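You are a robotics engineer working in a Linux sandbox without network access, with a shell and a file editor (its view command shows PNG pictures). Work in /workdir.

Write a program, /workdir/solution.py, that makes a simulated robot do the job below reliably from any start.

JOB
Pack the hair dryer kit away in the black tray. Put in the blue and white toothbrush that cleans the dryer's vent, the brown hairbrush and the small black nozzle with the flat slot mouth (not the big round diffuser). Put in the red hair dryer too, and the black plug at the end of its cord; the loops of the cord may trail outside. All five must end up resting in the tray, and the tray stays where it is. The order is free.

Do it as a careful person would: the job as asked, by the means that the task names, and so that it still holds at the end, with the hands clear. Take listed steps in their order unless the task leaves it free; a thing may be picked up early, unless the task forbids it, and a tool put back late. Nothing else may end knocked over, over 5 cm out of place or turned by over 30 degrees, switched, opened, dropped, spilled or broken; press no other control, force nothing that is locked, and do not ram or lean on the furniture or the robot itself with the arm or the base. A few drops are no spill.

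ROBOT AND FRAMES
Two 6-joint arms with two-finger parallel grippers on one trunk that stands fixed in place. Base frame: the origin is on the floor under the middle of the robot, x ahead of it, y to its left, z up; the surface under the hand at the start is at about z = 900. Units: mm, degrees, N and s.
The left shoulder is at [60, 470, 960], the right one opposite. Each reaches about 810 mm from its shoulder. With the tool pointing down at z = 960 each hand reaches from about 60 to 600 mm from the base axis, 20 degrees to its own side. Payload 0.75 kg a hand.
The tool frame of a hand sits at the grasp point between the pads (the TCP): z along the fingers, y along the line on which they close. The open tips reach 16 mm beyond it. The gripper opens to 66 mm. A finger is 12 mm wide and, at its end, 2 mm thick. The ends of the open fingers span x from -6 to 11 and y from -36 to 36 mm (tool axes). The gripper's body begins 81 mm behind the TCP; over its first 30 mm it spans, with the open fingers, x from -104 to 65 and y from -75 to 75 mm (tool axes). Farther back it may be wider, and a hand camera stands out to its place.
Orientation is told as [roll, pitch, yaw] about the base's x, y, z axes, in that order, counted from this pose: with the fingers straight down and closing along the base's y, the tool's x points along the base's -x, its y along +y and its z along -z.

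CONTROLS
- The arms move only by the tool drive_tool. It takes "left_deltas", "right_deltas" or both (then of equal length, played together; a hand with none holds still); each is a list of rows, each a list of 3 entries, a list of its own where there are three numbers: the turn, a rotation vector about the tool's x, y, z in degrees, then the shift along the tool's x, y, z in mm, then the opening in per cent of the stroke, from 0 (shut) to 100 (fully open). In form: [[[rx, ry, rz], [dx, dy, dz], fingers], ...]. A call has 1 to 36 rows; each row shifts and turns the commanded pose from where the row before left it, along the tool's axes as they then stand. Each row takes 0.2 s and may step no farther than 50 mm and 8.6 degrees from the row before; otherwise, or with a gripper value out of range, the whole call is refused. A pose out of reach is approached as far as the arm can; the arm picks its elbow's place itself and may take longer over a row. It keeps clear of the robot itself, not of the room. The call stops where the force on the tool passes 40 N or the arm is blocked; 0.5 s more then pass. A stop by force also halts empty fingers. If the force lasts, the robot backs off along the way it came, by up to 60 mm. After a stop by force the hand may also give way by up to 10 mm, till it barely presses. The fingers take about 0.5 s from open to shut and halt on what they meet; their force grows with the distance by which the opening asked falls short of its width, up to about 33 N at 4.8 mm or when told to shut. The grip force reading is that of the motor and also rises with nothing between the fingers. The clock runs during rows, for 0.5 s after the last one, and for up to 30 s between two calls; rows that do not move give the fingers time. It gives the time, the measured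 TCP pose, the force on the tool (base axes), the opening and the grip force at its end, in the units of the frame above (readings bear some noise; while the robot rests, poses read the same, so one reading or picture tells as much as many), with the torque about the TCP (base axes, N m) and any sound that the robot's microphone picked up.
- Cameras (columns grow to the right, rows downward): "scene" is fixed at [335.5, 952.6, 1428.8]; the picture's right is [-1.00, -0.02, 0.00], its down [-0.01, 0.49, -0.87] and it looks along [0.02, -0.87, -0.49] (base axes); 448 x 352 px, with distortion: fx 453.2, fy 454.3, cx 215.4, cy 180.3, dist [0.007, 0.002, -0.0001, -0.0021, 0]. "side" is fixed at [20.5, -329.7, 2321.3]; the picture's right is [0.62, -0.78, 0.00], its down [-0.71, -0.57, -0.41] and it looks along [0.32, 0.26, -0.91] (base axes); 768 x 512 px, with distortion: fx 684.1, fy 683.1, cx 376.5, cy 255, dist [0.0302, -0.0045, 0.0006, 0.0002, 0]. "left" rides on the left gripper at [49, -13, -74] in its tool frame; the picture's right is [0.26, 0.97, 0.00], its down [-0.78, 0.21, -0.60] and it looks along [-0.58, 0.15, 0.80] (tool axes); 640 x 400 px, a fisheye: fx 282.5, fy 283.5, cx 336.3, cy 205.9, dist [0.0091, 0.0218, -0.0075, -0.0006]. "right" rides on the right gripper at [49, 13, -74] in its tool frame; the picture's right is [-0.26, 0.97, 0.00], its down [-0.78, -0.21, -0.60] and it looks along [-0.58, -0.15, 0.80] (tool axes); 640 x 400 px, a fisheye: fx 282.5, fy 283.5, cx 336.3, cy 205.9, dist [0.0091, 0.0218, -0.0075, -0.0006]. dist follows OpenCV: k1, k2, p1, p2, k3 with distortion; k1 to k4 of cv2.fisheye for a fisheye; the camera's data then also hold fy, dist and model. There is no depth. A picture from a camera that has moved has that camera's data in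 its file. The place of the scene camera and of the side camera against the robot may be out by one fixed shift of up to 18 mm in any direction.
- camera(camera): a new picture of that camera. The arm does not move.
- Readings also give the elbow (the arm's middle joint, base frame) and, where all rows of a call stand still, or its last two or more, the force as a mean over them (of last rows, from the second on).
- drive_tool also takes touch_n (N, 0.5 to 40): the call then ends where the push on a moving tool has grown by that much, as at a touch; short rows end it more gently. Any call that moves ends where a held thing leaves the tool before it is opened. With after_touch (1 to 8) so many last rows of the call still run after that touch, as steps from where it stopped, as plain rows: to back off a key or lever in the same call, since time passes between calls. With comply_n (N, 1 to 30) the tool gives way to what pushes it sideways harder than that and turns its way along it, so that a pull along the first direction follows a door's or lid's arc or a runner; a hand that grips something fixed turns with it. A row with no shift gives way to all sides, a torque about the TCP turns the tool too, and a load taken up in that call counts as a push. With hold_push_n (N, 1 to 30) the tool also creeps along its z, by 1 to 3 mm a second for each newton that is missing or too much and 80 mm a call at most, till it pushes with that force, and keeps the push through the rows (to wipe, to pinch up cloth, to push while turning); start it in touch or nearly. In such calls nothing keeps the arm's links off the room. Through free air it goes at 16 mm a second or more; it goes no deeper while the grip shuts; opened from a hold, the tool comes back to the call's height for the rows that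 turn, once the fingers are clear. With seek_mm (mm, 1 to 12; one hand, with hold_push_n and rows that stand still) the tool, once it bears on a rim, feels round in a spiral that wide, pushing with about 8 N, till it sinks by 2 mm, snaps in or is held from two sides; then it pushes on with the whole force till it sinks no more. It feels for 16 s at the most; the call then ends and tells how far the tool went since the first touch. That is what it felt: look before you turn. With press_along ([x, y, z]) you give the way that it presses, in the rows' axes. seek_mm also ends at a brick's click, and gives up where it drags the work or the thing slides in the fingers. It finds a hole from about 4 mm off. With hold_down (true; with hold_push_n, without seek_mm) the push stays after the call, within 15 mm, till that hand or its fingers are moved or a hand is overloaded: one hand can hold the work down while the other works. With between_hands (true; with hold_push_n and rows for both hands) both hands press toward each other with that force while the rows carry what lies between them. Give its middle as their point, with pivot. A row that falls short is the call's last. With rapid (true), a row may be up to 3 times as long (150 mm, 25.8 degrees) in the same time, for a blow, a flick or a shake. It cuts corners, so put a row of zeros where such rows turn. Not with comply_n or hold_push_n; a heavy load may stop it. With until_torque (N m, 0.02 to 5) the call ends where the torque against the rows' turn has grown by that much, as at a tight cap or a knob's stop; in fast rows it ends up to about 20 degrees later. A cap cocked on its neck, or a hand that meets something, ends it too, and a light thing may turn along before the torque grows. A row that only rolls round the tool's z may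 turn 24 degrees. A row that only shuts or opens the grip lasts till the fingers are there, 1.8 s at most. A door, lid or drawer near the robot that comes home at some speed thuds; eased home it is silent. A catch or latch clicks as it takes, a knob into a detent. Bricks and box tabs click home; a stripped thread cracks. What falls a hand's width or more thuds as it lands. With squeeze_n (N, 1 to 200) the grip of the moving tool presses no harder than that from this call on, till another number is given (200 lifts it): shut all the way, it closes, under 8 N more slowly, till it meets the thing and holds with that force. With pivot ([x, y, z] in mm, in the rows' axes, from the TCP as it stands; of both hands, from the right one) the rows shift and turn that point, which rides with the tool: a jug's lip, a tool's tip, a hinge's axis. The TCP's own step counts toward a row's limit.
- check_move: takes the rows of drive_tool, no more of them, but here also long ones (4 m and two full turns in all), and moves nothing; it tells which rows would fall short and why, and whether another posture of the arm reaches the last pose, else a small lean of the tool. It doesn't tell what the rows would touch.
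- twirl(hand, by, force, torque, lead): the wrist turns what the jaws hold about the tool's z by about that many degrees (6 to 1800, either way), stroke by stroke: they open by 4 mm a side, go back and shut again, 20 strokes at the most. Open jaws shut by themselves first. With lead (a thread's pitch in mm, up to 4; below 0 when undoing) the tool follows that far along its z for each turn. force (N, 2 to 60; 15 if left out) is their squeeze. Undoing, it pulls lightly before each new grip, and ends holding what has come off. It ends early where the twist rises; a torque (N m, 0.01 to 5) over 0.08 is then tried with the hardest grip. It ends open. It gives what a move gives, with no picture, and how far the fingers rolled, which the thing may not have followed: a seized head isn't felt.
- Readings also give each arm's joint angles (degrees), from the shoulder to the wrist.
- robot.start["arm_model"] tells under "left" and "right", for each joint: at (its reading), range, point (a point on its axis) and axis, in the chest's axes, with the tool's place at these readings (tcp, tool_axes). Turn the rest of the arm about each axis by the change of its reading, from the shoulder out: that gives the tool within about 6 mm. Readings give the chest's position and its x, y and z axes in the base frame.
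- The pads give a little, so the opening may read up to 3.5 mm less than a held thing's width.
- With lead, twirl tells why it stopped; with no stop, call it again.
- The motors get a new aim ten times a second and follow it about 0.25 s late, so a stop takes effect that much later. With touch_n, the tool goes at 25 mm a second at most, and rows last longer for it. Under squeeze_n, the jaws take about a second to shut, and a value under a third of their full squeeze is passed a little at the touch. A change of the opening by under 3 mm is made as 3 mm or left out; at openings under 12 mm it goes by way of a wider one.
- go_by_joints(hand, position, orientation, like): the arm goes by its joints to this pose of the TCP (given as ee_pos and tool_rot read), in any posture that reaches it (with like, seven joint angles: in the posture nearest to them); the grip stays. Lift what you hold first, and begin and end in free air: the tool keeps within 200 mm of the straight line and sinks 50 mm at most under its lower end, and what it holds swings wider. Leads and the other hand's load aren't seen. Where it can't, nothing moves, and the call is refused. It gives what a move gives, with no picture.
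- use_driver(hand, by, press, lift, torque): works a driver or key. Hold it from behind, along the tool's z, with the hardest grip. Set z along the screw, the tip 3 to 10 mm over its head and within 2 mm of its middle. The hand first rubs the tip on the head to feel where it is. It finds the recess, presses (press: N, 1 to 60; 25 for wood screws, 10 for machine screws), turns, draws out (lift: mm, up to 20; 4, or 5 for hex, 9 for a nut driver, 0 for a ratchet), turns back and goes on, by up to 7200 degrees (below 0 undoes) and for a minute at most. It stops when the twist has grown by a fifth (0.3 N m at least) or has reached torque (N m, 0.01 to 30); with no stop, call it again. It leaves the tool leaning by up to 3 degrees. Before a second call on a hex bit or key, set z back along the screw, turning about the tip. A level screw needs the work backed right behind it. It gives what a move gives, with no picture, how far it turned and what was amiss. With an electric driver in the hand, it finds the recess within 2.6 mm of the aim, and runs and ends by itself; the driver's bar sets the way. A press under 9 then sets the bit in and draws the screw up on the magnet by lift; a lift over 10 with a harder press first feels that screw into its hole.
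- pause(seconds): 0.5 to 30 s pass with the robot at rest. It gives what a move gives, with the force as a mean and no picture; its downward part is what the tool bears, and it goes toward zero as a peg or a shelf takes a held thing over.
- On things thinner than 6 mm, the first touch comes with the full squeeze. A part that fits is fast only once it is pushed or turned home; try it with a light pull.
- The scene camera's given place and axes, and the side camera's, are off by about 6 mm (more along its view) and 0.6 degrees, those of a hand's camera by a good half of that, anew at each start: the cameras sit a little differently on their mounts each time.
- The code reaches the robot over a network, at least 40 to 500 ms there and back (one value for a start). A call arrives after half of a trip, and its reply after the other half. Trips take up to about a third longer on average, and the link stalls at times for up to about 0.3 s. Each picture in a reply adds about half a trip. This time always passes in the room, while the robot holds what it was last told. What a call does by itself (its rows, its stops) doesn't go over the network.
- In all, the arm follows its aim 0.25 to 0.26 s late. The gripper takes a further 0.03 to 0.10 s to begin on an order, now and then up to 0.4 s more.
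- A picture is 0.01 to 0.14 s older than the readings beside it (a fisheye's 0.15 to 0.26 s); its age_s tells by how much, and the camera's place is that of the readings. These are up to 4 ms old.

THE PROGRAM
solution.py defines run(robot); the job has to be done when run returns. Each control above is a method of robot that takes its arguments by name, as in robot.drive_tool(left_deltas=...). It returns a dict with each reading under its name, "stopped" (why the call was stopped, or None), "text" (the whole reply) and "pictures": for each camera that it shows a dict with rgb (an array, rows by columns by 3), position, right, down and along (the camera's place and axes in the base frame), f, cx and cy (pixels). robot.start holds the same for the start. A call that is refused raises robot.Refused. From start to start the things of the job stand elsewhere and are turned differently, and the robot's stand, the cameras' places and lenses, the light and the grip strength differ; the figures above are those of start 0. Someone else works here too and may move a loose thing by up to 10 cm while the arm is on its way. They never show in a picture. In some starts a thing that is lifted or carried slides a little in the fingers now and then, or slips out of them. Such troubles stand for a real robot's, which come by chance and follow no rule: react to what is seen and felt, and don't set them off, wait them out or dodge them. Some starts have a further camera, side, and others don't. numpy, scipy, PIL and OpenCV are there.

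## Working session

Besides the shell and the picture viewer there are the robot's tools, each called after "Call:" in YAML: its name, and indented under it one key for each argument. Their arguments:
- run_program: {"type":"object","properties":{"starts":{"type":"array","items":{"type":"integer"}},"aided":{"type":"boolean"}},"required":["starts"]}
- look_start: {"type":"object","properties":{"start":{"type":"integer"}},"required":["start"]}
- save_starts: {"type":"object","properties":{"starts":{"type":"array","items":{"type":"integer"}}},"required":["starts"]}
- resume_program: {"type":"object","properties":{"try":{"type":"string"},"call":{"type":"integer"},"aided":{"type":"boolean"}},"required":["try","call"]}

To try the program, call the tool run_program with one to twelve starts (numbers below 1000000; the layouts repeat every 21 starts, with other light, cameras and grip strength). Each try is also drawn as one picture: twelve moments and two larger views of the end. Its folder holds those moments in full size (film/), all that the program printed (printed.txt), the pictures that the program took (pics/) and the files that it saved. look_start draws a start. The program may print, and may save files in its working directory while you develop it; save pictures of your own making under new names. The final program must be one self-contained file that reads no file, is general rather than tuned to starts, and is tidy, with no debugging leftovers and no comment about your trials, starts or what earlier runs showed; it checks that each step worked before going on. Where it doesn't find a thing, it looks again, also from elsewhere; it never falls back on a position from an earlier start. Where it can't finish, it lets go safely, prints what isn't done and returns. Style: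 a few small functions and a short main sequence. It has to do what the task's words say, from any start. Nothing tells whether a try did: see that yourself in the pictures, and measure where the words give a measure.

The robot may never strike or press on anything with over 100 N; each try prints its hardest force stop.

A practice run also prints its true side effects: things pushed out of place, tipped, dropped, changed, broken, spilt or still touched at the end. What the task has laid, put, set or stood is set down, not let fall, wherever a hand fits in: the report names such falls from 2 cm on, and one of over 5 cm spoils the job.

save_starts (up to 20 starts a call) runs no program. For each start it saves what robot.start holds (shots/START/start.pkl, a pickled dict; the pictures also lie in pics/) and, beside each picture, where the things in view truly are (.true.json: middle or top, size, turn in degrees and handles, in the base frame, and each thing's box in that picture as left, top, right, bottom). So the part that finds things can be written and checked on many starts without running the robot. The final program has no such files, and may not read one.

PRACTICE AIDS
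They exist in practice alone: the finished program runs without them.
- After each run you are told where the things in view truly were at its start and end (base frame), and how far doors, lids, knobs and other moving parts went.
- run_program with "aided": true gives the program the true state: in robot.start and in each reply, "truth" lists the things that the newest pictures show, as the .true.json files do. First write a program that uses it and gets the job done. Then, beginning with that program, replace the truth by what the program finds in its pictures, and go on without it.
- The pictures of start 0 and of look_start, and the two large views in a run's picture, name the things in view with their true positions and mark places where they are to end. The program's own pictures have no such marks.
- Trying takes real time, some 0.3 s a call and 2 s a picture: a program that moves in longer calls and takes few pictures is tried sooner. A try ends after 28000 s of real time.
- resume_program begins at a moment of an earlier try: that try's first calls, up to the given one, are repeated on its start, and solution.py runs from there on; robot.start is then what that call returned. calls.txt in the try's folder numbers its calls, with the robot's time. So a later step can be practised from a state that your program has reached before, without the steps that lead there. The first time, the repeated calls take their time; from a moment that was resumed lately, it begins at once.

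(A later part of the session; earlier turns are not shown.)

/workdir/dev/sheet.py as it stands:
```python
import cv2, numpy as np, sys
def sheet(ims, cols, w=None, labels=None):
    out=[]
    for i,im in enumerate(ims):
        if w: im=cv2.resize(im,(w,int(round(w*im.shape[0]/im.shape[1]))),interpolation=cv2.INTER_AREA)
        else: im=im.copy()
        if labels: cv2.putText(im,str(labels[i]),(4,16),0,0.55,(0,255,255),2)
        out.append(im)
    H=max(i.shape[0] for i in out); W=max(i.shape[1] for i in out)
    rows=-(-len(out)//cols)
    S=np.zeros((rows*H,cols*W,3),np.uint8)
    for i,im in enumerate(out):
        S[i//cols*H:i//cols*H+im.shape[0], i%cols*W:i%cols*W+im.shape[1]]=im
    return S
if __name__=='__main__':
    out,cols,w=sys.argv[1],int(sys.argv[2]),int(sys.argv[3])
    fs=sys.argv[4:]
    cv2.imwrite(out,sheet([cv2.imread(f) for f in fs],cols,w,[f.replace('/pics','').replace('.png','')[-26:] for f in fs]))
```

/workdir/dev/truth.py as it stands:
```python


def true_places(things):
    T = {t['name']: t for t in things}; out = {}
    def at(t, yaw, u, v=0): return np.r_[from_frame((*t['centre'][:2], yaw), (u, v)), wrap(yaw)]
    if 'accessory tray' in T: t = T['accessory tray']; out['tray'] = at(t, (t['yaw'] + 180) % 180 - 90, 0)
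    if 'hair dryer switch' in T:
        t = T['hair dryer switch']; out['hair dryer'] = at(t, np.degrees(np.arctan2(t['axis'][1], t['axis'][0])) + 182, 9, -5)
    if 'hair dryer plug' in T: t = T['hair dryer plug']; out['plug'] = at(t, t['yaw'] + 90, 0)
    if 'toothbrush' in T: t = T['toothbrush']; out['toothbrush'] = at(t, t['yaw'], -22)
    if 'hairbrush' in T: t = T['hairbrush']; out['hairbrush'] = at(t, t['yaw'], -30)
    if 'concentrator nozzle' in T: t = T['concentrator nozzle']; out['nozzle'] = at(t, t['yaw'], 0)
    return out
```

```bash
cd /workdir; cat src/c_*.py src/d_*.py
```

```text
# ---------------------------------------------------------------- pictures

# Where the open fingers show in the left hand's picture; in the right hand's they are mirrored.
FINGERS = [[(-40, 150), (30, 128), (110, 133), (264, 108), (268, 165), (215, 260), (170, 370), (140, 400), (-40, 400)],
           [(400, 185), (420, 148), (545, 226), (600, 236), (630, 270), (680, 400), (423, 400), (416, 280)]]
# The corner of each fingertip, counted from the picture's middle column, and the two edges that meet there.
TIPS = [[(-90, 127), (-40, 5), (-2, 40)], [(90, 171), (34, 22), (-18, 36)]]


def soft(value):
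    return np.clip(value, -1, 1)


def morph(operation, picture, size):
    return cv2.morphologyEx(picture, operation, np.ones((size, size)))


grown, shrunk = partial(morph, cv2.MORPH_DILATE), partial(morph, cv2.MORPH_ERODE)


def fill(picture, points, value):
    cv2.fillConvexPoly(picture, cv2.convexHull(np.int32(np.round(points * 16))), value, shift=4)


def slopes(picture, blur):
    """The gradient as complex numbers."""
    along_rows, along_columns = np.gradient(cv2.GaussianBlur(np.float32(picture), (0, 0), blur))
    return along_columns + 1j * along_rows


def colours_of(rgb):
    """How much each pixel of a picture, in which the counter is white, looks like each colour (-1 to 1)."""
    light, (red, green, blue) = rgb.mean(2), np.moveaxis(np.log(rgb + .06), 2, 0)
    warm, yellow = red - green, green - blue
    gilt = morph(cv2.MORPH_TOPHAT, rgb[..., 1] - rgb[..., 2], 9) * (grown(cv2.blur(warm, (5, 5)), 7) < .25)
    depth = morph(cv2.MORPH_BLACKHAT, np.log(np.minimum(light, .25) + .03), 35)
    return {
        'red': morph(cv2.MORPH_CLOSE, soft(np.minimum(warm - .4, .3 * warm + .05 - yellow) / .1), 11),
        'brown': soft(np.minimum(np.minimum(warm - .2, yellow - .1), yellow - .3 * warm) / .07),
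        'blue': soft((blue - red - .4) / .15),
        'tinted': soft((np.abs(red - blue) - .18) / .1),
        'brass': grown(soft((gilt - .032) / .014), 2),
        'pale': soft((morph(cv2.MORPH_TOPHAT, light, 19) - .07) / .04),
        'dark': soft(np.minimum(.45 - light, .25 - np.abs(red - blue)) / .08),
        'hollow': soft((depth - .5) / .2)}


class View:
    """A picture of a hand camera: its brightness and colours, and the ways between its pixels and the room."""

    def __init__(self, arm, picture):
        self.arm, self.joints = arm, arm.joints
        self.mount = arm.chain(arm.joints)[0].T @ np.array([picture[key] for key in ('right', 'down', 'along')]).T
        self.centre, self.focal = np.array([picture['cx'], picture['cy']]), np.array([picture['f'], picture['fy']])
        self.lens = np.r_[picture['dist'][::-1], 1]
        clear = cv2.circle(np.zeros(picture['rgb'].shape[:2], np.uint8), tuple(map(int, self.centre)), 316, 1, -1)
        for finger in map(np.array, FINGERS):
            cv2.fillPoly(clear, [finger if arm.side > 0 else finger * [-1, 1] + [674, 0]], 0)
        self.clear = cv2.erode(clear, np.ones((3, 3)), borderValue=0) > 0
        rgb = cv2.GaussianBlur(picture['rgb'].astype(np.float32), (0, 0), .8)
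        seen = rgb[self.clear]
        rgb /= np.median(seen[seen.sum(1) > .7 * np.percentile(seen.sum(1), 97)], 0)
        self.light, self.colours = rgb.mean(2), colours_of(rgb)

    def camera(self, errors=None):
        """The camera's true axes and place."""
        errors = self.arm.errors if errors is None else errors
        axes, tcp, _ = self.arm.chain(self.joints + errors[:6])
        return axes @ rotation(errors[6:]) @ self.mount, tcp + axes @ self.arm.eye

    def pixels(self, points):
        axes, eye = self.camera()
        rays = (points - eye) @ axes
        across = np.linalg.norm(rays[..., :2], axis=-1, keepdims=True) + 1e-9
        angle = np.arctan2(across, rays[..., 2:])
        return self.centre + self.focal * rays[..., :2] / across * angle * np.polyval(self.lens, angle ** 2)

    def rays(self, pixels):
        flat = (pixels - self.centre) / self.focal
        angle = bent = np.linalg.norm(flat, axis=-1, keepdims=True) + 1e-9
        for _ in range(5):
            angle = bent / np.polyval(self.lens, angle ** 2)
        return np.concatenate([flat / bent * np.sin(angle), np.cos(angle)], -1)

    def on_grid(self, layers, grid):
        """Layers of the picture as they fall on a grid of points; zero where nothing is seen."""
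        pixels = self.pixels(grid).astype(np.float32)
        return [cv2.remap(np.float32(layer * self.clear), pixels, None, cv2.INTER_LINEAR) for layer in layers]


def on_plane(eye, rays, height):
    return eye + rays * (height - eye[2]) / np.minimum(rays[..., 2:], -.05)


# ---------------------------------------------------------------- the tray, and calibrating on it

ERRORS = np.array([1, .6, .6, 3, 3, 3, .35, .35, .35])   # how far an arm's errors may be from zero
GATES = 100, 40, 15, 6, 3   # how many pixels a point may lie off the tray's outline, round by round
AGREEING = 500              # how many points of the outline have to agree with a fit


def place_camera(views):
    """Finds where an arm's camera sits on its hand, if the corners of both fingertips show clearly in its pictures."""
    arm, dark = views[0].arm, soft((.45 - np.max([view.light for view in views], 0)) / .1)
    across, offsets = [], []
    for (corner, *edges), y in zip(np.array(TIPS) * [int(arm.side), 1], (-33.8, 33.8)):
        wedge = -np.ones((33, 33), np.float32)
        fill(wedge, 16 + np.array([(0, 0), *edges, sum(edges)]), 1)
        left, top = corner + (307, -30)
        score = cv2.filter2D(dark, -1, wedge / wedge.size)[top:top + 61, left:left + 61]
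        if score.max() < .9:
            return
        ray = views[0].mount @ views[0].rays(np.add((left, top), cv2.minMaxLoc(score)[3]))
        across.append(np.eye(3) - np.outer(ray, ray))
        offsets.append(across[-1] @ (8.6, y * arm.side, 16))
    arm.eye = np.linalg.solve(sum(across), sum(offsets))


def spot_tray(views):
    """The rough place of the tray: a dark oblong of its size with the light counter round it."""
    grid, best = grid_round((480, 0), 700, 8, RIM), (-np.inf, None)
    dark = soft(sum(view.on_grid([soft((.45 - view.light) / .1)], grid)[0] for view in views) / 2)
    for yaw in range(-90, 90, 5):
        gap = rim_gap((0, 0, yaw), grid_round((0, 0), 280, 8, 0))
        weights = np.select([gap > 50, gap > 0, gap > -20, gap > -50], [.3, 1, 0, -1])
        score = cv2.filter2D(dark, -1, weights, borderType=cv2.BORDER_CONSTANT)
        best = max(best, (score.max(), (*grid.reshape(-1, 3)[score.argmax(), :2], yaw)))
    return np.array(best[1])


def outline_miss(view, rays, tray, errors=None):
    """By how many pixels rays pass inside the tray's outline."""
    axes, eye = view.camera(errors)
    gap = np.maximum(*(rim_gap(tray, on_plane(eye, rays @ axes.T, height)) for height in (COUNTER, RIM - 3)))
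    distance = np.linalg.norm(on_plane(eye, rays @ axes.T, RIM) - eye, axis=-1)
    return (gap + 10) * 280 * (eye[2] - RIM) ** .5 / distance ** 1.5


def tray_border(view, tray):
    """Rays to the border of the dark areas that lie mostly on the tray, and to points just beyond it."""
    dark = morph(cv2.MORPH_OPEN, np.uint8((view.light < .45) & view.clear), 13)
    count, areas = cv2.connectedComponents(dark)
    rows, columns = (index[::7] for index in np.nonzero(dark))
    inside = outline_miss(view, view.rays(np.c_[columns, rows]), tray) > 0
    dark = np.uint8(np.bincount(areas[rows, columns], inside - .4, count) > 10)[areas]
    border = (grown(dark, 3) > dark) & (view.light > .45) & (shrunk(np.uint8(view.clear), 7) > 0)
    rows, columns = (index[::3] for index in np.nonzero(border))
    slope = slopes(view.light, 2)[rows, columns]
    outward = np.c_[slope.real, slope.imag] / (np.abs(slope)[:, None] + 1e-9)
    pixels = np.c_[columns, rows] - outward / 2
    return view.rays(np.stack([pixels, pixels + 2 * outward]))


def fit_tray(views, tray, spread, gates=GATES):
    """Fits the tray's place and the errors of the views' arms, known so far to that spread, to the tray's outline.

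    Sets the arms' errors; gives how many points of the outline agree with the place, and the place."""
    arms = list({view.arm: None for view in views})
    prior = np.concatenate([tray] + [arm.errors for arm in arms])
    spread = np.concatenate([[30, 30, 5]] + [spread] * len(arms))

    def misses(shift, borders):
        values = prior + shift * spread
        errors = dict(zip(arms, values[3:].reshape(-1, 9)))
        return [outline_miss(view, rays, values[:3], errors[view.arm]) for view, rays in zip(views, borders)]

    def residuals(shift, borders, gate):
        return np.r_[np.arctan(np.concatenate(misses(shift, borders)) * 3 / gate), shift * 2]

    borders, shift = [tray_border(view, tray) for view in views], np.zeros(len(prior))
    for gate in gates:
        near = [rays[0][(np.abs(at) < gate) & (at - beyond > .8)]
                for rays, (at, beyond) in zip(borders, misses(shift, borders))]
        shift = least_squares(residuals, shift, args=(near, gate), max_nfev=8).x
    values = prior + shift * spread
    for arm, errors in zip(arms, values[3:].reshape(-1, 9)):
        arm.errors = errors
    return np.sum(np.abs(np.concatenate(misses(shift, near))) < 1.5), values[:3]


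# ---------------------------------------------------------------- finding the things

Sighting = namedtuple('Sighting', 'score place')


def first(entries):
    return entries[0]


def ranked(sightings):
    return sorted(sightings, key=first, reverse=True)


def evidence(view, thing, tray, surface, grid, cell):
    """What a view shows on a grid: whether it is seen, its edges' doubled direction, and the thing's colours."""
    seen, light, *colours = view.on_grid([1, view.light] + [view.colours[name] for name in thing.colours], grid)
    sure = shrunk(seen, 7) > .99
    if thing.black:   # the tray's black rim is left out, but the plug's pins may lie against it
        gap = rim_gap(tray, grid)
        own = gap > (-7 if thing is PLUG else 4) if surface == FLOOR else gap < -11
        sure, colours = sure & own, [colour * own for colour in colours]
    slope = slopes(np.log(light + .03), 1) / cell
    edges = slope ** 2 / (np.abs(slope) ** 2 + .001) * sure
    return np.float32([seen, edges.real, edges.imag] + colours)


def pattern(thing, place, surface, eye, cell, reach):
    """The weights for the layers of evidence, for a thing as it is seen from the eye."""
    labels = np.zeros((2 * reach + 1,) * 2, np.uint8)
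    for colour, points in thing.parts:
        shadow = on_plane(eye, from_frame(place, points) + [0, 0, surface] - eye, surface + 10)
        fill(labels, (shadow[:, :2] - place[:2]) / cell + reach, 1 + thing.colours.index(colour) if colour else 255)
    areas = [np.uint8(labels == 1 + k) for k in range(len(thing.colours))]
    rings = [grown(area, 2 * int(7 / cell) + 1) * (labels <= k) for k, area in enumerate(areas)]
    edges = sum(slope ** 2 / (np.abs(slope) + 1e-6) for slope in (slopes(area, .7) for area in areas))
    edges *= grown(np.uint8(labels == 255), 3) == 0
    edges *= thing.weights[0] / np.abs(edges).sum()
    return np.float32([edges.real, edges.imag] + [weight * (area / (area.sum() + 1) - ring / (ring.sum() + 1))
                                                  for weight, area, ring in zip(thing.weights[1:], areas, rings)])


def visible(view, centre):
    return view.on_grid([1], grid_round(centre, 40, 5, FLOOR))[0].mean()


def best_views(views, centre):
    """The few views that show the surroundings of a point best."""
    worth = [visible(view, centre) / np.sum((view.camera()[1] - np.r_[centre[:2], FLOOR]) ** 2) for view in views]
    return [views[k] for k in np.argsort(worth)[::-1][:3] if worth[k] >= .4 * max(worth)]


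def match(thing, views, tray, surface, centre, half, cell, yaws):
    """Sightings of a thing on a surface within half of the centre, the best first.

    Over a wide area the views are merged into one from far above."""
    reach = int((np.linalg.norm(footprint(thing), axis=1).max() + 60) / cell)
    grid = grid_round(centre, half + reach * cell, cell, surface + 10)
    shown = [(view.camera()[1], evidence(view, thing, tray, surface, grid, cell)) for view in views]
    if half > 300:
        total = sum(layers / np.sum((grid - eye) ** 2 / 400 ** 2, -1) ** 3 for eye, layers in shown)
        shown = [(np.r_[centre[:2], 1e5], np.float32(total / (total[0] + .02)))]
    scores = [sum(cv2.matchTemplate(layer, weights, cv2.TM_CCORR) for eye, layers in shown for layer, weights in zip(
        layers[1:], pattern(thing, np.r_[centre[:2], yaw], surface, eye, cell, reach))) for yaw in yaws]
    grid, turn = grid[reach:-reach, reach:-reach], np.argmax(scores, 0)
    off_surface = ((rim_gap(tray, grid) > 0) != (surface == FLOOR)) | (grid[..., 0] < FRONT)
    best = np.max(scores, 0) / sum(max(visible(view, centre), .7) for view in views) - 2 * off_surface
    peaks = zip(*np.nonzero(best == grown(best, int(80 / cell))))
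    return ranked(Sighting(best[at], np.r_[grid[at][:2], wrap(yaws[turn[at]])]) for at in peaks)


def locate(thing, views, tray, expected, half):
    """Sightings of a thing where it is expected and within half of there: in and out of the tray, either way round."""
    views, gap = best_views(views, expected), rim_gap(tray, expected[:2])
    for surface in [surface for surface, near in ((FLOOR, gap > -half), (COUNTER, gap < half)) if near]:
        best = partial(match, thing, views, tray, surface)
        found = [sighting.place for sighting in best(expected, half, 3, range(0, 360, 10))[:3]]
        for place in expected, *found, best(found[0], 60, 3, found[0][2] + np.arange(170, 191, 10))[0].place:
            place = best(place, 6, 1.5, place[2] + np.arange(-8, 9, 4))[0].place
            yield best(place, 2, 1, place[2] + np.arange(-2, 3, 2))[0]


def search(thing, views, tray, others):
    """Sightings of a thing in the tray, and at the likeliest places on the counter."""
    yield from locate(thing, views, tray, tray, 170)
    seeds = match(FUNNEL if thing is NOZZLE else thing, views, tray, COUNTER, (480, 0), 700, 4, range(0, 360, 10))
    for seed in [seed for seed in seeds[:8] if not mistaken(thing, seed.place, others)][:3]:
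        yield from locate(thing, views, tray, seed.place, 30)


def mistaken(thing, place, others):
    """Whether a black thing would lie where another thing is known to be."""
    return thing.black and any(
        cv2.pointPolygonTest(cv2.convexHull(np.float32(points[:, :2])), to_frame(lying, place[:2]), True) > -6
        for other, lying in others for _, points in other.parts)


def swing(thing, lean, before, now):
    """By how much a held thing has swung about the pads between two views: the angle at which its outline fits."""
    def shown(view, colour, angle):
        axes, tcp, _ = view.arm.chain(view.joints + view.arm.errors[:6])
        plane = grid_round((0, 0), 100, 1, 0)[60:-60] @ rotation((0, -lean - angle, 0)) + (0, 0, 3)
        return view.on_grid([view.colours[colour] + 1], tcp + plane @ axes.T)[0]

    def outline(view, angle):
        slope = slopes(shown(view, 'tinted', angle), 1.5)[near]
        return slope / (np.linalg.norm(slope) + 1e-6)

    near = grown(np.uint8(cv2.blur(shown(before, thing.colours[0], 0), (3, 3)) > 1.1), 15) > 0
    taken = outline(before, 0)
    return max(sorted(range(-24, 25, 2), key=abs), key=lambda angle: np.vdot(taken, outline(now, angle)).real)


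# ---------------------------------------------------------------- what is in the way

BLOCKED, UNREACHABLE = 100, 1000   # the costs of a pose at which the hand would hit something, or which it can't take


@cache
def profile(thing):
    """A map of how high a thing stands, round its origin."""
    grid, heights = grid_round((0, 0), 160, 2, 1), 0
    for _, points in thing.parts:
        faces = ConvexHull(points).equations
        levels = -grid @ faces[:, [0, 1, 3]].T / np.where(np.abs(faces[:, 2]) > 1e-6, faces[:, 2], 1e-6)
        top, bottom = levels[..., faces[:, 2] >= -1e-6].min(-1), levels[..., faces[:, 2] < -1e-6].max(-1)
        heights = np.maximum(heights, top * (top >= bottom))
    return np.float32(heights)


class Relief:
    """A map of how high the counter, the tray and the things on them stand."""
    CORNER, CELL, CELLS = np.array([100., -800.]), 2., np.array([400, 850])

    def __init__(self, tray, lying):
        grid = np.stack(np.meshgrid(*map(np.arange, self.CELLS)), -1) * self.CELL + self.CORNER
        gap, self.widened = rim_gap(tray, grid), {}
        self.heights = np.select([gap > 0, gap > -11], [FLOOR, RIM], COUNTER).astype(np.float32)
        for thing, place in lying:
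            layer = cv2.remap(profile(thing), np.float32(to_frame(place, grid) / 2 + 80), None, cv2.INTER_NEAREST)
            self.heights = np.maximum(self.heights, (layer + rest_height(tray, place)) * (layer > 0), dtype=np.float32)

    def sample(self, layer, points):
        cells = np.clip(np.round((points[..., :2] - self.CORNER) / self.CELL), 0, self.CELLS - 1).astype(int)
        return layer[cells[..., 1], cells[..., 0]]

    def height(self, points, margin):
        """The greatest height within the margin round each point."""
        if margin not in self.widened:
            disc = cv2.getStructuringElement(cv2.MORPH_ELLIPSE, (margin + 1, margin + 1))
            self.widened[margin] = cv2.dilate(self.heights, disc)
        return self.sample(self.widened[margin], points)

    def room(self, points, surface=FLOOR):
        """How far a surface is free round each point."""
        return self.sample(self.CELL * cv2.distanceTransform(np.uint8(self.heights == surface), cv2.DIST_L2, 5), points)


def hand_points(poses, opening):
    """The corners of the fingers, the gripper's body and its camera, and the way of the fingertips as they shut."""
    finger = ((-6, 11), 3, 16), ((-9, 12), 9, 2), ((-12, 14), 16, -15), ((-16, 16), 26, -40)
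    body = [(-25, 75, -81), (25, 75, -81), (65, 25, -72), (-60, 30, -81), (-104, 30, -81)]
    half = [(x, opening / 2 + y, z) for xs, y, z in finger for x in xs] + body
    half += [(0, opening * share, 16) for share in (.2, .3, .4)]
    corners = np.array(half + [(x, -y, z) for x, y, z in half])
    return poses[..., None, :3] + corners @ np.swapaxes(tool_axes(poses), -1, -2)


def reach_cost(arm, poses):
    """What speaks against poses for which the arm has to stretch, with the room to lift from them.

    Near its full stretch the joints' friction reads as a force that can stop it."""
    stretch = np.linalg.norm(arm.wrist(raised(poses, 35)), axis=-1)
    return (np.maximum(stretch - 562, 0) / 7) ** 2 + 20 * (stretch > 585) + UNREACHABLE * (stretch > 595)


def hand_cost(arm, poses, opening, relief, surface):
    """What speaks against having the hand at these poses: the arm's limits, or things in its way."""
    cost, points = reach_cost(arm, poses) + UNREACHABLE * (np.abs(arm.twist(poses)) > 160), hand_points(poses, opening)
    for margin, weight in (0, BLOCKED), (4, 8), (8, 3), (14, 1):
        height = relief.height(points, margin)
        cost = cost + weight * ((height > surface) & (height + margin > points[..., 2])).any(-1)
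    return cost


# ---------------------------------------------------------------- planning

Plan = namedtuple('Plan', 'cost thing arm grasp goal carrying')
Push = namedtuple('Push', 'cost thing arm grasp aside')


def hand_at(place, grasps, surface):
    """The hand's poses for grasps of a thing at a place. Broadcasts."""
    slide, height, turn, lean, roll = np.moveaxis(grasps, -1, 0)
    x, y = np.moveaxis(from_frame(place, np.stack([slide, 0 * slide], -1)), -1, 0)
    return np.stack(np.broadcast_arrays(x, y, surface + height, place[..., 2] + turn, lean, roll), -1)


def held_at(poses, grasp):
    """The places of a thing that is held with the grasp by a hand at the poses."""
    places = poses[..., [0, 1, 3]] - [0, 0, grasp[2]]
    return from_frame(places, (-grasp[0], 0, 0)) + places * [0, 0, 1]


def grasps_of(thing):
    """The ways to hold a thing with the fingertips above what it lies on, and a cost for each."""
    leans, rolls = range(-25, 41, 5), range(-thing.roll, thing.roll + 1, 4)
    grasps = np.array(list(product(thing.slides, [0], thing.turns, leans, rolls)), float)
    slide, _, turn, lean, roll = grasps.T
    lowest = hand_points(hand_at(np.zeros(3), grasps, 0), thing.opening)[..., 2].min(-1)
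    grasps[:, 1] = np.maximum(thing.height - 16 * (1 - np.cos(np.radians(lean))), min(thing.height - 16, 2) - lowest)
    tilted = (lean / np.where(lean > 0, 14, 10)) ** 2 + 8 * (roll / thing.roll) ** 2
    return grasps, np.abs(slide) / 12 + np.abs(wrap(2 * turn)) / 25 + tilted


def free_grasps(scene, thing):
    """For each arm that has any: the best grasps that it reaches with nothing in the hand's way, and their costs.

    After two failed tries the costs are shaken, so that other grasps get their turn."""
    place, (grasps, cost), ways = scene.where[thing], grasps_of(thing), {}
    relief = Relief(scene.tray, scene.others(thing) + [(BARREL, place)] * (thing is DRYER))
    noise = RANDOM.uniform(0, 8 * max(scene.tries[thing] - 1, 0), len(cost))
    surface = rest_height(scene.tray, place)
    for arm in scene.arms:
        total = cost + hand_cost(arm, hand_at(place, grasps, surface), thing.opening, relief, surface)
        if good := [i for i in np.argsort(total + noise) if total[i] < BLOCKED][:200]:
            ways[arm] = grasps[good], (total + noise)[good]
    return ways


def crowding(room):
    return (np.maximum(24 - room, 0) / 5) ** 2


def wish(scene, thing, slots):
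    """What speaks against places in the tray's frame: the cord is to lead out over the right rim, uncrossed."""
    x, y, yaw = slots.T
    if thing is DRYER:
        plug = to_frame(scene.tray, scene.where[PLUG])[0] if PLUG in scene.where else -TRAY[0]
        return ((yaw - 85) / 12) ** 2 + np.abs(y + 30) / 20 + (np.maximum(min(plug, -90) + 100 - x, 0) / 10) ** 2
    if thing is PLUG:
        return ((yaw - 165) / 20) ** 2 + ((y + 70) / 10) ** 2 + ((x + 115) / 10) ** 2
    return 20 * ((x > -30) & (y < 0))   # behind the dryer, where only a high lift would bring it


class Choices:
    """The grasps with which a thing can be taken from where it lies, and the places in the tray for it."""

    def __init__(self, scene, thing, overhang=False):
        self.thing, self.relief, self.grasps = thing, Relief(scene.tray, scene.others(thing)), free_grasps(scene, thing)
        slots = np.array(list(product(range(-150, 151, 10), range(-100, 101, 10), range(*thing.yaws))), float)
        places, outline = from_frame(scene.tray, slots) + [0, 0, scene.tray[2]], footprint(thing)
        outline = outline[outline[:, 0] > -12] if overhang else outline
        room = self.relief.room(from_frame(places[:, None], outline)).min(-1)
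        fingers = np.array([[0, 1], [0, -1]]) * (thing.width / 2 + 12)
        self.places = places[room > 3]
        self.outlines = from_frame(self.places[:, None], np.r_[outline, fingers])
        if not self.grasps or not len(self.places):
            raise Trouble(f'there is no way to bring the {thing.name} into the tray')
        self.place_cost = (crowding(room) + wish(scene, thing, slots))[room > 3]
        self.cost = self.place_cost + np.min([cost + reach_cost(arm, hand_at(self.places, grasp, FLOOR))
                                              for arm, ways in self.grasps.items() for grasp, cost in zip(*ways)], 0)


def arrange(choices, tray):
    """Books a place for each thing by moving them in turn; gives the first thing's cost for crowding the rest."""
    corner = tray[:2] - 220
    cells = [np.int32((choice.outlines - corner) / 2) for choice in choices]

    def crowded(k, booked):
        empty = np.ones((220, 220), np.uint8)
        for other in booked.keys() - {k}:
            for _, points in choices[other].thing.parts:
                fill(empty, (from_frame(choices[other].places[booked[other]], points[:, :2]) - corner) / 2, 0)
        room = cv2.distanceTransform(empty, cv2.DIST_L2, 3) - cv2.distanceTransform(1 - empty, cv2.DIST_L2, 3)
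        return crowding(2 * np.minimum(room, 99)[cells[k][..., 1], cells[k][..., 0]].min(-1))

    def attempt():
        booked = {}
        for noise in 8, 2, 0, 0:
            for k in RANDOM.permutation(len(choices)):
                booked[k] = np.argmin(choices[k].cost + crowded(k, booked) + noise * RANDOM.gumbel(size=len(cells[k])))
        return sum(choices[k].cost[i] + crowded(k, booked)[i] / 2 for k, i in booked.items()), booked

    return crowded(0, min((attempt() for _ in range(15 * len(choices) - 14)), key=first)[1])


def route(plan, start, relief):
    """A low way to carry a thing, straight or by a point to the side: its cost, and its corners."""
    def way(*corners):
        poses = np.vstack([arm.path(a, b, 15) for a, b in pairwise(corners)])
        under = relief.height(from_frame(held_at(poses, grasp)[:, None], footprint(plan.thing)), 6).max()
        points = hand_points(poses, plan.thing.width)
        height = max(under + grasp[1], (relief.height(points, 6) - points[..., 2] + poses[:, 2:3]).max()) + 16
        cost = np.clip(height - COUNTER - grasp[1] - 40, 0, 25) + 3 * (len(poses) / len(straight) - 1)
        return cost, [raised(corner, height - corner[2]) for corner in corners]

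    arm, grasp, goal = plan.arm, plan.grasp, hand_at(plan.goal, plan.grasp, FLOOR)
    straight = arm.path(start, goal, 15)
    ways, marks = [way(start, goal)], straight[np.linspace(0, len(straight) - 1, 5).astype(int)]
    for spot, turn, aside in product(marks[1:4], marks[::2], range(-120, 121, 40)) if ways[0][0] > 2 else ():
        via = np.r_[spot[0] + aside, spot[1:3], turn[3:]]
        if via[0] > FRONT + 60 and reach_cost(arm, via) < 6 and abs(arm.twist(via)) < 160:
            ways.append(way(start, via, goal))
    return min(ways, key=first)


def plan_move(scene, thing, later, overhang=False):
    """The best arm, grasp and place in the tray for a thing, carried low and leaving room for the later ones.

    If no arm can take the dryer all the way, it is first laid over the rim, where the other arm reaches it."""
    own, rest, plans = Choices(scene, thing, overhang), [], []
    for other in later:
        with suppress(Trouble):
            rest.append(Choices(scene, other))
    extra = arrange([own] + rest, scene.tray)
    for (arm, (grasps, cost)), k in product(own.grasps.items(), np.argsort(own.cost + extra)[:400]):
        goal = own.places[k]
        total = cost + hand_cost(arm, hand_at(goal, grasps, FLOOR), thing.width + 14, own.relief, FLOOR)
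        plans.append(Plan(total.min() + own.place_cost[k] + extra[k], thing, arm, grasps[total.argmin()], goal, 0))
    best = plans[0]._replace(cost=np.inf)
    for plan in sorted(plans, key=first)[:40]:
        if plan.cost < best.cost:
            carrying = route(plan, scene.grasp_pose(plan), own.relief)[0]
            best = min(best, plan._replace(cost=plan.cost + carrying, carrying=carrying), key=first)
    if thing is DRYER and best.cost > 30 and not overhang and rim_gap(scene.tray, scene.where[DRYER][:2]) < -50:
        return plan_move(scene, thing, [], overhang=True)
    if best.cost > UNREACHABLE:
        raise Trouble(f'there is no way to bring the {thing.name} into the tray')
    return best


def plan_push(scene, thing):
    """For a thing with no room for a finger at one side: where to set the shut fingertips there to push it clear."""
    def room(side):
        return relief.room(from_frame(place, footprint(thing) + (0, 20 * side)), surface).clip(0, 30).sum()

    place, relief = scene.where[thing], Relief(scene.tray, scene.others(thing))
    surface, pushes = rest_height(scene.tray, place), []
    asides = min(-1, 1, key=room) * np.arange(2, 46, 2)
    ways = np.array(list(product(thing.slides, asides, (0, 180), (0, 15, 30), range(-24, 25, 12))))
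    slide, aside = ways[:, :2].T
    under = cv2.blur(profile(thing), (3, 5))[80 + aside // 2, 80 + slide // 2]
    grasps = np.c_[slide, under + 3, ways[:, 2:]]
    poses = backed(hand_at(from_frame(place, np.c_[0 * aside, aside, 0 * aside + place[2]]), grasps, surface), 16)
    cost = 4 * under + np.abs(ways * (.03, .2, 0, .1, .1)).sum(1) + RANDOM.uniform(0, 2 * scene.tries[thing], len(ways))
    for arm in scene.arms:
        total = cost + hand_cost(arm, poses, 0, relief, surface)
        pushes.append(Push(total.min(), thing, arm, grasps[total.argmin()], aside[total.argmin()]))
    return min(pushes, key=first)


def next_move(scene):
    """The plan to push a hemmed-in thing clear, else to pack the first thing that can be carried low, or lowest."""
    todo, plans = [thing for thing in scene.unpacked() if thing in scene.where and scene.tries[thing] < 7], []
    for thing in todo:
        if not free_grasps(scene, thing) and (plan := plan_push(scene, thing)).cost < BLOCKED:
            return plan
    for thing in todo:
        with suppress(Trouble):
            plans.append(plan_move(scene, thing, [other for other in todo if other is not thing]))
            if plans[-1].carrying < 8:
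                break
    return min(plans, key=lambda plan: plan.carrying, default=None)
```

```bash
cd /workdir; cat src/e_*.py src/f_*.py; cat dev/lib.py
```

```text
# ---------------------------------------------------------------- handling

def above(arm, pose):
    """The pose drawn back to the safe height."""
    return arm.within_reach(backed(pose, max(SAFE - pose[2], 0) / -tool_axes(pose)[2, 2]), 585)


def travel(arm, goal):
    """Takes the empty hand up, over to the goal and down to it."""
    if arm.pose[2] < SAFE - 15:
        arm.move(above(arm, arm.pose), step=20)
    arm.opening = STROKE
    arm.move(above(arm, goal))
    if goal[2] < SAFE:
        arm.move(goal, step=20)


def park(arm):
    pose = np.r_[arm.shoulder[:2] + [230, 60 * arm.side], 1100, 0, 0, 0]
    if np.linalg.norm(arm.pose[:3] - pose[:3]) > 30:
        travel(arm, pose)


def look(arm):
    arm.read(arm.robot.pause(seconds=.5))
    return View(arm, arm.robot.camera(camera=arm.name)['pictures'][arm.name])


def tour(arm, poses, middle=(0, 0)):
    """Views from poses, which are given for the left arm and counted from the middle."""
    views = []
    for pose in np.array(poses) * [1, arm.side, 1, arm.side, 1, arm.side] + [*middle[:2], 0, 0, 0, 0]:
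        with suppress(Trouble):
            travel(arm, arm.within_reach(pose, 575))
            views.append(look(arm))
    return views or [look(arm)]


def holds(arm, thing):
    return arm.opening == 0 and .45 < arm.width / thing.width < 1.3


def take(arm, thing, pose):
    """Comes down round a thing in steps that correct each other, and shuts the fingers on it."""
    arm.opening = thing.opening
    for distance, allowed in (32, 25), (18, 12), (7, 12), (0, 10), (0, 10), (0, 7.5):
        if arm.pose[2] < pose[2] + 1.5:
            break
        if arm.move(backed(pose, distance), step=8) > allowed:
            raise Trouble(f'the fingers met something over the {thing.name}')
    arm.set_fingers(0)
    if not holds(arm, thing):
        raise Trouble(f'the {thing.name} is not in the fingers')


def carry(arm, thing, pose, step):
    arm.move(arm.within_reach(pose), step)
    if not holds(arm, thing):
        raise Trouble(f'the {thing.name} has slipped')


def bring(plan, relief):
    """Lifts the held thing just clear of what is in its way, carries it over and sets it down.

    A long thing is watched on the way: if one end sinks, the hand goes higher by as much."""
    arm, thing, start = plan.arm, plan.thing, plan.arm.pose
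    corners, taken = route(plan, start, relief)[1], look(arm) if thing.swings else None
    length, extra = np.abs(footprint(thing)[:, 0] - plan.grasp[0]).max(), 0
    carry(arm, thing, raised(start, 15), step=8)
    for pose in [corners[0]] + [pose for a, b in pairwise(corners) for pose in arm.path(a, b, 45 if taken else 110)]:
        carry(arm, thing, raised(pose, extra), step=20)
        sunk = length * np.sin(np.radians(swing(thing, plan.grasp[3], taken, look(arm)))) if taken else 0
        if (needed := min(abs(sunk), pose[2] - start[2]) - 8) > extra + 4:
            extra = needed
            carry(arm, thing, raised(pose, extra), step=20)
    for height in 21, 11, 5, 1:
        carry(arm, thing, hand_at(plan.goal, plan.grasp, FLOOR + height), step=8)


def let_go(plan, relief):
    """Opens the fingers a little and draws back. A thing that is still in the air is lowered first."""
    arm, thing = plan.arm, plan.thing
    under = relief.height(from_frame(held_at(arm.pose, plan.grasp), footprint(thing)), 0).max()
    if holds(arm, thing) and (height := arm.pose[2] - plan.grasp[1] - under) > 8:
        with suppress(Trouble):
            arm.move(raised(arm.pose, -height), step=6)
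    arm.set_fingers(min(max(arm.width, thing.width) + 14, STROKE))
    arm.move(arm.within_reach(backed(arm.pose, 35)), step=10)


def push(arm, pose, shift):
    """Sets the shut fingertips down at the pose, sweeps them along and lifts them."""
    arm.opening = 0
    try:
        for height, allowed in (45, 25), (30, 12), (18, 8), (10, 8), (4, 12), (0, 12):
            if arm.move(raised(pose, height), step=8) > allowed:
                raise Trouble('the fingertips met something')
        arm.move(raised(pose + np.r_[shift, 0, 0, 0, 0], max(arm.pose[2] - pose[2], 0)), step=4)
    finally:
        arm.move(arm.within_reach(raised(arm.pose, 40)), step=10)


# ---------------------------------------------------------------- the job

# The left hand's poses for looking over the counter, and, counted from the tray's middle, for looking at the tray.
SWEEP = [(250, 380, 1170, 0, 5, 0), (300, 380, 1170, 0, 28, 0), (450, 370, 1120, 0, 32, 0),
         (400, 260, 1120, 90, 0, 0), (330, 150, 1120, -10, 15, 0)]
ROUND_TRAY = [(-170, 20, 1110, -10, 20, 0), (-70, 50, 1090, -75, 12, 0), (-80, 80, 1080, -130, 0, 10),
              (-40, 130, 1090, -30, 25, 0), (-70, 40, 1090, 50, 0, -10)]


class Scene:
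    """The arms, and what is known of the tray and the things."""

    def __init__(self, robot):
        self.arms = [Arm(robot, 'left'), Arm(robot, 'right')]
        self.tray = None
        self.where, self.last = {}, {}             # where the things are, and where they were before that
        self.handled, self.packed = set(), set()   # the things touched so far, and those seen in the tray
        self.unchecked = None                      # the move whose result is still to be looked at
        self.tries, self.surveys = Counter(), 0

    def use(self, arm):
        for other in self.arms:
            if other is not arm:
                park(other)
        return arm

    def others(self, thing):
        cord = [(CORD, self.where[PLUG])] if PLUG in self.where and thing not in (PLUG, DRYER) else []
        return cord + [(other, place) for other, place in self.where.items() if other is not thing]

    def grasp_pose(self, plan):
        return hand_at(self.where[plan.thing], plan.grasp, rest_height(self.tray, self.where[plan.thing]))

    def unpacked(self):
        """The things not seen within the rim. One that has been seen there is allowed a greater error of sight."""
        self.packed = {thing for thing, place in self.where.items() if rim_gap(
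            self.tray, from_frame(place, footprint(thing))).min() > -thing.leeway - 9 * (thing in self.packed)}
        return [thing for thing in KIT if thing not in self.packed]

    def note(self, thing, sightings):
        """Takes the best sighting for the thing's place, if in doubt the nearest; with no good one, it is lost."""
        before = self.last[thing] = self.where.pop(thing, self.last.get(thing, np.zeros(3)))
        good = []
        for score, place in sightings:
            if thing is NOZZLE:   # it is the same when turned round
                place[2] = before[2] + wrap(2 * (place[2] - before[2])) / 2
            score += .12 * max(1 - apart(place, before) / 100, 0)
            score -= .2 * (thing not in self.handled and rim_gap(self.tray, place[:2]) > 0)
            if score > thing.enough and not mistaken(thing, place, self.others(thing)):
                good.append((score, place))
        if good:
            self.where[thing] = max(good, key=first)[1]

    def follow(self, thing, views):
        self.note(thing, locate(thing, views, self.tray, self.where[thing], 100))

    def follow_tray(self, views):
        """Fits the tray anew; if it has gone from its place, everything has to be found again."""
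        guesses = (self.tray, GATES[3:]), (self.tray, GATES), (spot_tray(views), GATES)
        agreeing, tray = max((fit_tray(views, guess, ERRORS / 1e3, gates) for guess, gates in guesses), key=first)
        if agreeing < AGREEING:
            self.last, self.where, self.unchecked = self.last | self.where, {}, None
            raise Trouble('the tray is not where it was')
        self.tray = tray


def peek(scene, place, turn=0):
    """A view from close over a place, by the nearer hand."""
    arm = scene.use(min(scene.arms, key=lambda arm: np.linalg.norm(place[:2] - arm.shoulder[:2])))
    x, y = place[:2] - arm.shoulder[:2]
    travel(arm, above(arm, np.r_[place[:2], RIM - 10, np.degrees(np.arctan2(y, x)) + turn, 10, 0]))
    return look(arm)


def find(scene, thing, views):
    """Searches the views for a thing; failing that, looks closely where it last was and where it most likely is."""
    sightings = ranked(search(thing, views, scene.tray, scene.others(thing)))
    scene.note(thing, sightings)
    likely = [place for _, place in sightings if not mistaken(thing, place, scene.others(thing))]
    for place in scene.last[thing], *likely[:1]:
        if thing not in scene.where and place.any():
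            scene.note(thing, locate(thing, [peek(scene, place, RANDOM.uniform(-45, 45))], scene.tray, place, 100))


def survey(scene):
    """Looks over the counter with both hands, calibrates them on the tray and finds the things that are missing."""
    scene.surveys += 1
    views = []
    for arm in scene.arms:
        sweep = tour(scene.use(arm), SWEEP)
        place_camera(sweep)
        views += sweep
    tray = spot_tray(views)
    for arm in scene.arms[::-1]:
        views += tour(scene.use(arm), ROUND_TRAY, tray)
    agreeing, tray = fit_tray(views, tray, ERRORS if scene.tray is None else ERRORS / 5)
    if agreeing < AGREEING:
        raise Trouble('the tray is not found')
    scene.tray = tray
    for thing in BY_SIZE:
        if thing not in scene.where:
            find(scene, thing, views)


def inspect(scene):
    """Looks at the tray from all round, at what lies in or by it, and at what was just handled."""
    arm, handled = scene.use(scene.unchecked.arm), scene.unchecked.thing
    travel(arm, above(arm, arm.pose))
    views = [look(arm)] + tour(arm, ROUND_TRAY[:4], scene.tray)
    scene.follow_tray(views)
    for thing in BY_SIZE:
        if thing in scene.where and (thing is handled or rim_gap(scene.tray, scene.where[thing][:2]) > -50):
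            scene.follow(thing, [peek(scene, scene.where[thing])] if thing.black else views)
    scene.unchecked = None


def aim(scene, plan):
    """Looks at a thing from above and from close by; gives the pose for the grasp if it still lies as planned."""
    def confirm():
        scene.follow(thing, [look(arm)])
        if thing not in scene.where or apart(scene.where[thing], planned) > 22:
            raise Trouble(f'the {thing.name} is not where it was')

    thing, arm, planned = plan.thing, scene.use(plan.arm), scene.where[plan.thing]
    scene.tries[thing] += 1
    travel(arm, above(arm, scene.grasp_pose(plan)))
    confirm()
    arm.move(arm.within_reach(backed(scene.grasp_pose(plan), 65), 595), step=20)
    confirm()
    scene.handled.add(thing)
    scene.unchecked = plan
    return scene.grasp_pose(plan)


def pack(scene, plan):
    """Brings a thing into the tray. Whatever happens, the hand lets go low and draws back."""
    pose, relief = aim(scene, plan), Relief(scene.tray, scene.others(plan.thing))
    try:
        take(plan.arm, plan.thing, pose)
        plan.grasp[1] += plan.arm.pose[2] - pose[2]   # the height at which it is really held
        bring(plan, relief)
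    finally:
        scene.where[plan.thing] = held_at(plan.arm.pose, plan.grasp)
        let_go(plan, relief)


def push_clear(scene, plan):
    """Pushes a thing away from what it lies against."""
    pose = backed(aim(scene, plan), 16)
    across = from_frame((0, 0, scene.where[plan.thing][2]), (0, 1))
    pose[:2] += across * plan.aside
    push(plan.arm, pose, -across * (plan.aside + 20 * np.sign(plan.aside)))


def run(robot):
    scene = Scene(robot)
    for _ in range(70):
        try:
            if scene.unchecked:
                inspect(scene)
            elif len(scene.where) < len(KIT) and scene.surveys < 6:
                survey(scene)
            elif plan := next_move(scene):
                (pack if isinstance(plan, Plan) else push_clear)(scene, plan)
            else:
                break
        except (Trouble, robot.Refused) as trouble:
            print(f'Trying again: {trouble}.')
    for arm in scene.arms:
        with suppress(Trouble, robot.Refused):
            park(arm)
    missing = ', '.join(thing.name for thing in scene.unpacked())
    print(f'Not done: not seen in the tray: {missing}.' if missing else 'Done: all five things lie in the tray.')
import sys,glob,json,pickle,time; sys.path.insert(0,'/workdir/dev')
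for _f in sorted(glob.glob('/workdir/src/[a-f]_*.py'))+['/workdir/dev/truth.py']: exec(compile(open(_f).read(),_f,'exec'))
from sheet import sheet
_vi=View.__init__
def _vi2(self,arm,picture): _vi(self,arm,picture); self.picture=picture
View.__init__=_vi2
def trace(*a): pass
def truth(t): return ''
np.set_printoptions(linewidth=200,suppress=True,precision=1)
def save(fn,rgb): cv2.imwrite(fn,np.ascontiguousarray(rgb[...,::-1]))
class Fake:
    def __init__(s,start): s.start=start
def shot(s):
    d=pickle.load(open(f'/workdir/shots/{s}/start.pkl','rb')); th=[]
    for f in glob.glob(f'/workdir/shots/{s}/pics/*.true.json'): th+=json.load(open(f))['things']
    P=true_places(th)
    if 'hair dryer' not in P or 'plug' not in P:
        c=np.array([t for t in th if t['name']=='hair dryer'][0]['centre'][:2]); P['hair dryer']=np.r_[c+[22.5,21.4],-57.5]; P['plug']=np.r_[c+[-227,296],180]
    return d,P
def load(d):
    """views of a run: (view, truth places at that time)"""
    L=pickle.load(open(f'/workdir/runs/{d}/log.pkl','rb')); st=L[0][-1]; arms={n:Arm(Fake(st),n) for n in('left','right')}
    s=int(d.split('start')[1]); P=dict(shot(s%21)[1]); out=[]
    for e in L[1:]:
        r=e[-1]
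        if 'left_ee_pos' in r:
            for a in arms.values(): a.read(r)
        if 'truth' in r and r.get('pictures'): P.update(true_places(r['truth']))
        for c,p in r.get('pictures',{}).items():
            if c in arms: out.append((View(arms[c],p),dict(P)))
    return arms,out
ERR=np.array([1.,.6,.6,3,3,3,.35,.35,.35])
def dif(p,q,th): 
    d=np.r_[to_frame(q,p[:2]),wrap(p[2]-q[2])]
    if th is NOZZLE: d[2]=wrap(2*d[2])/2
    return d
def draw(v,th,place,surface,im=None,col=(0,255,0)):
    im=v.picture['rgb'].copy() if im is None else im
    for c,pts in th.parts:
        u=v.pixels(from_frame(place,pts)+[0,0,surface]); cv2.polylines(im,[np.int32(cv2.convexHull(np.float32(u))*16)],True,col if c else (255,255,0),1,cv2.LINE_AA,4)
    return im
def replay(d):
    """views of a full run with the calibration of the first survey"""
    arms,out=load(d); S=pickle.load(open(f'/workdir/runs/{d}/state.pkl','rb'))
    for name,err,eye in S[::-1][:max(len(S)-20,1)]: arms[name].errors,arms[name].eye=err,eye
    return arms,out
def probe(*a): pass
```

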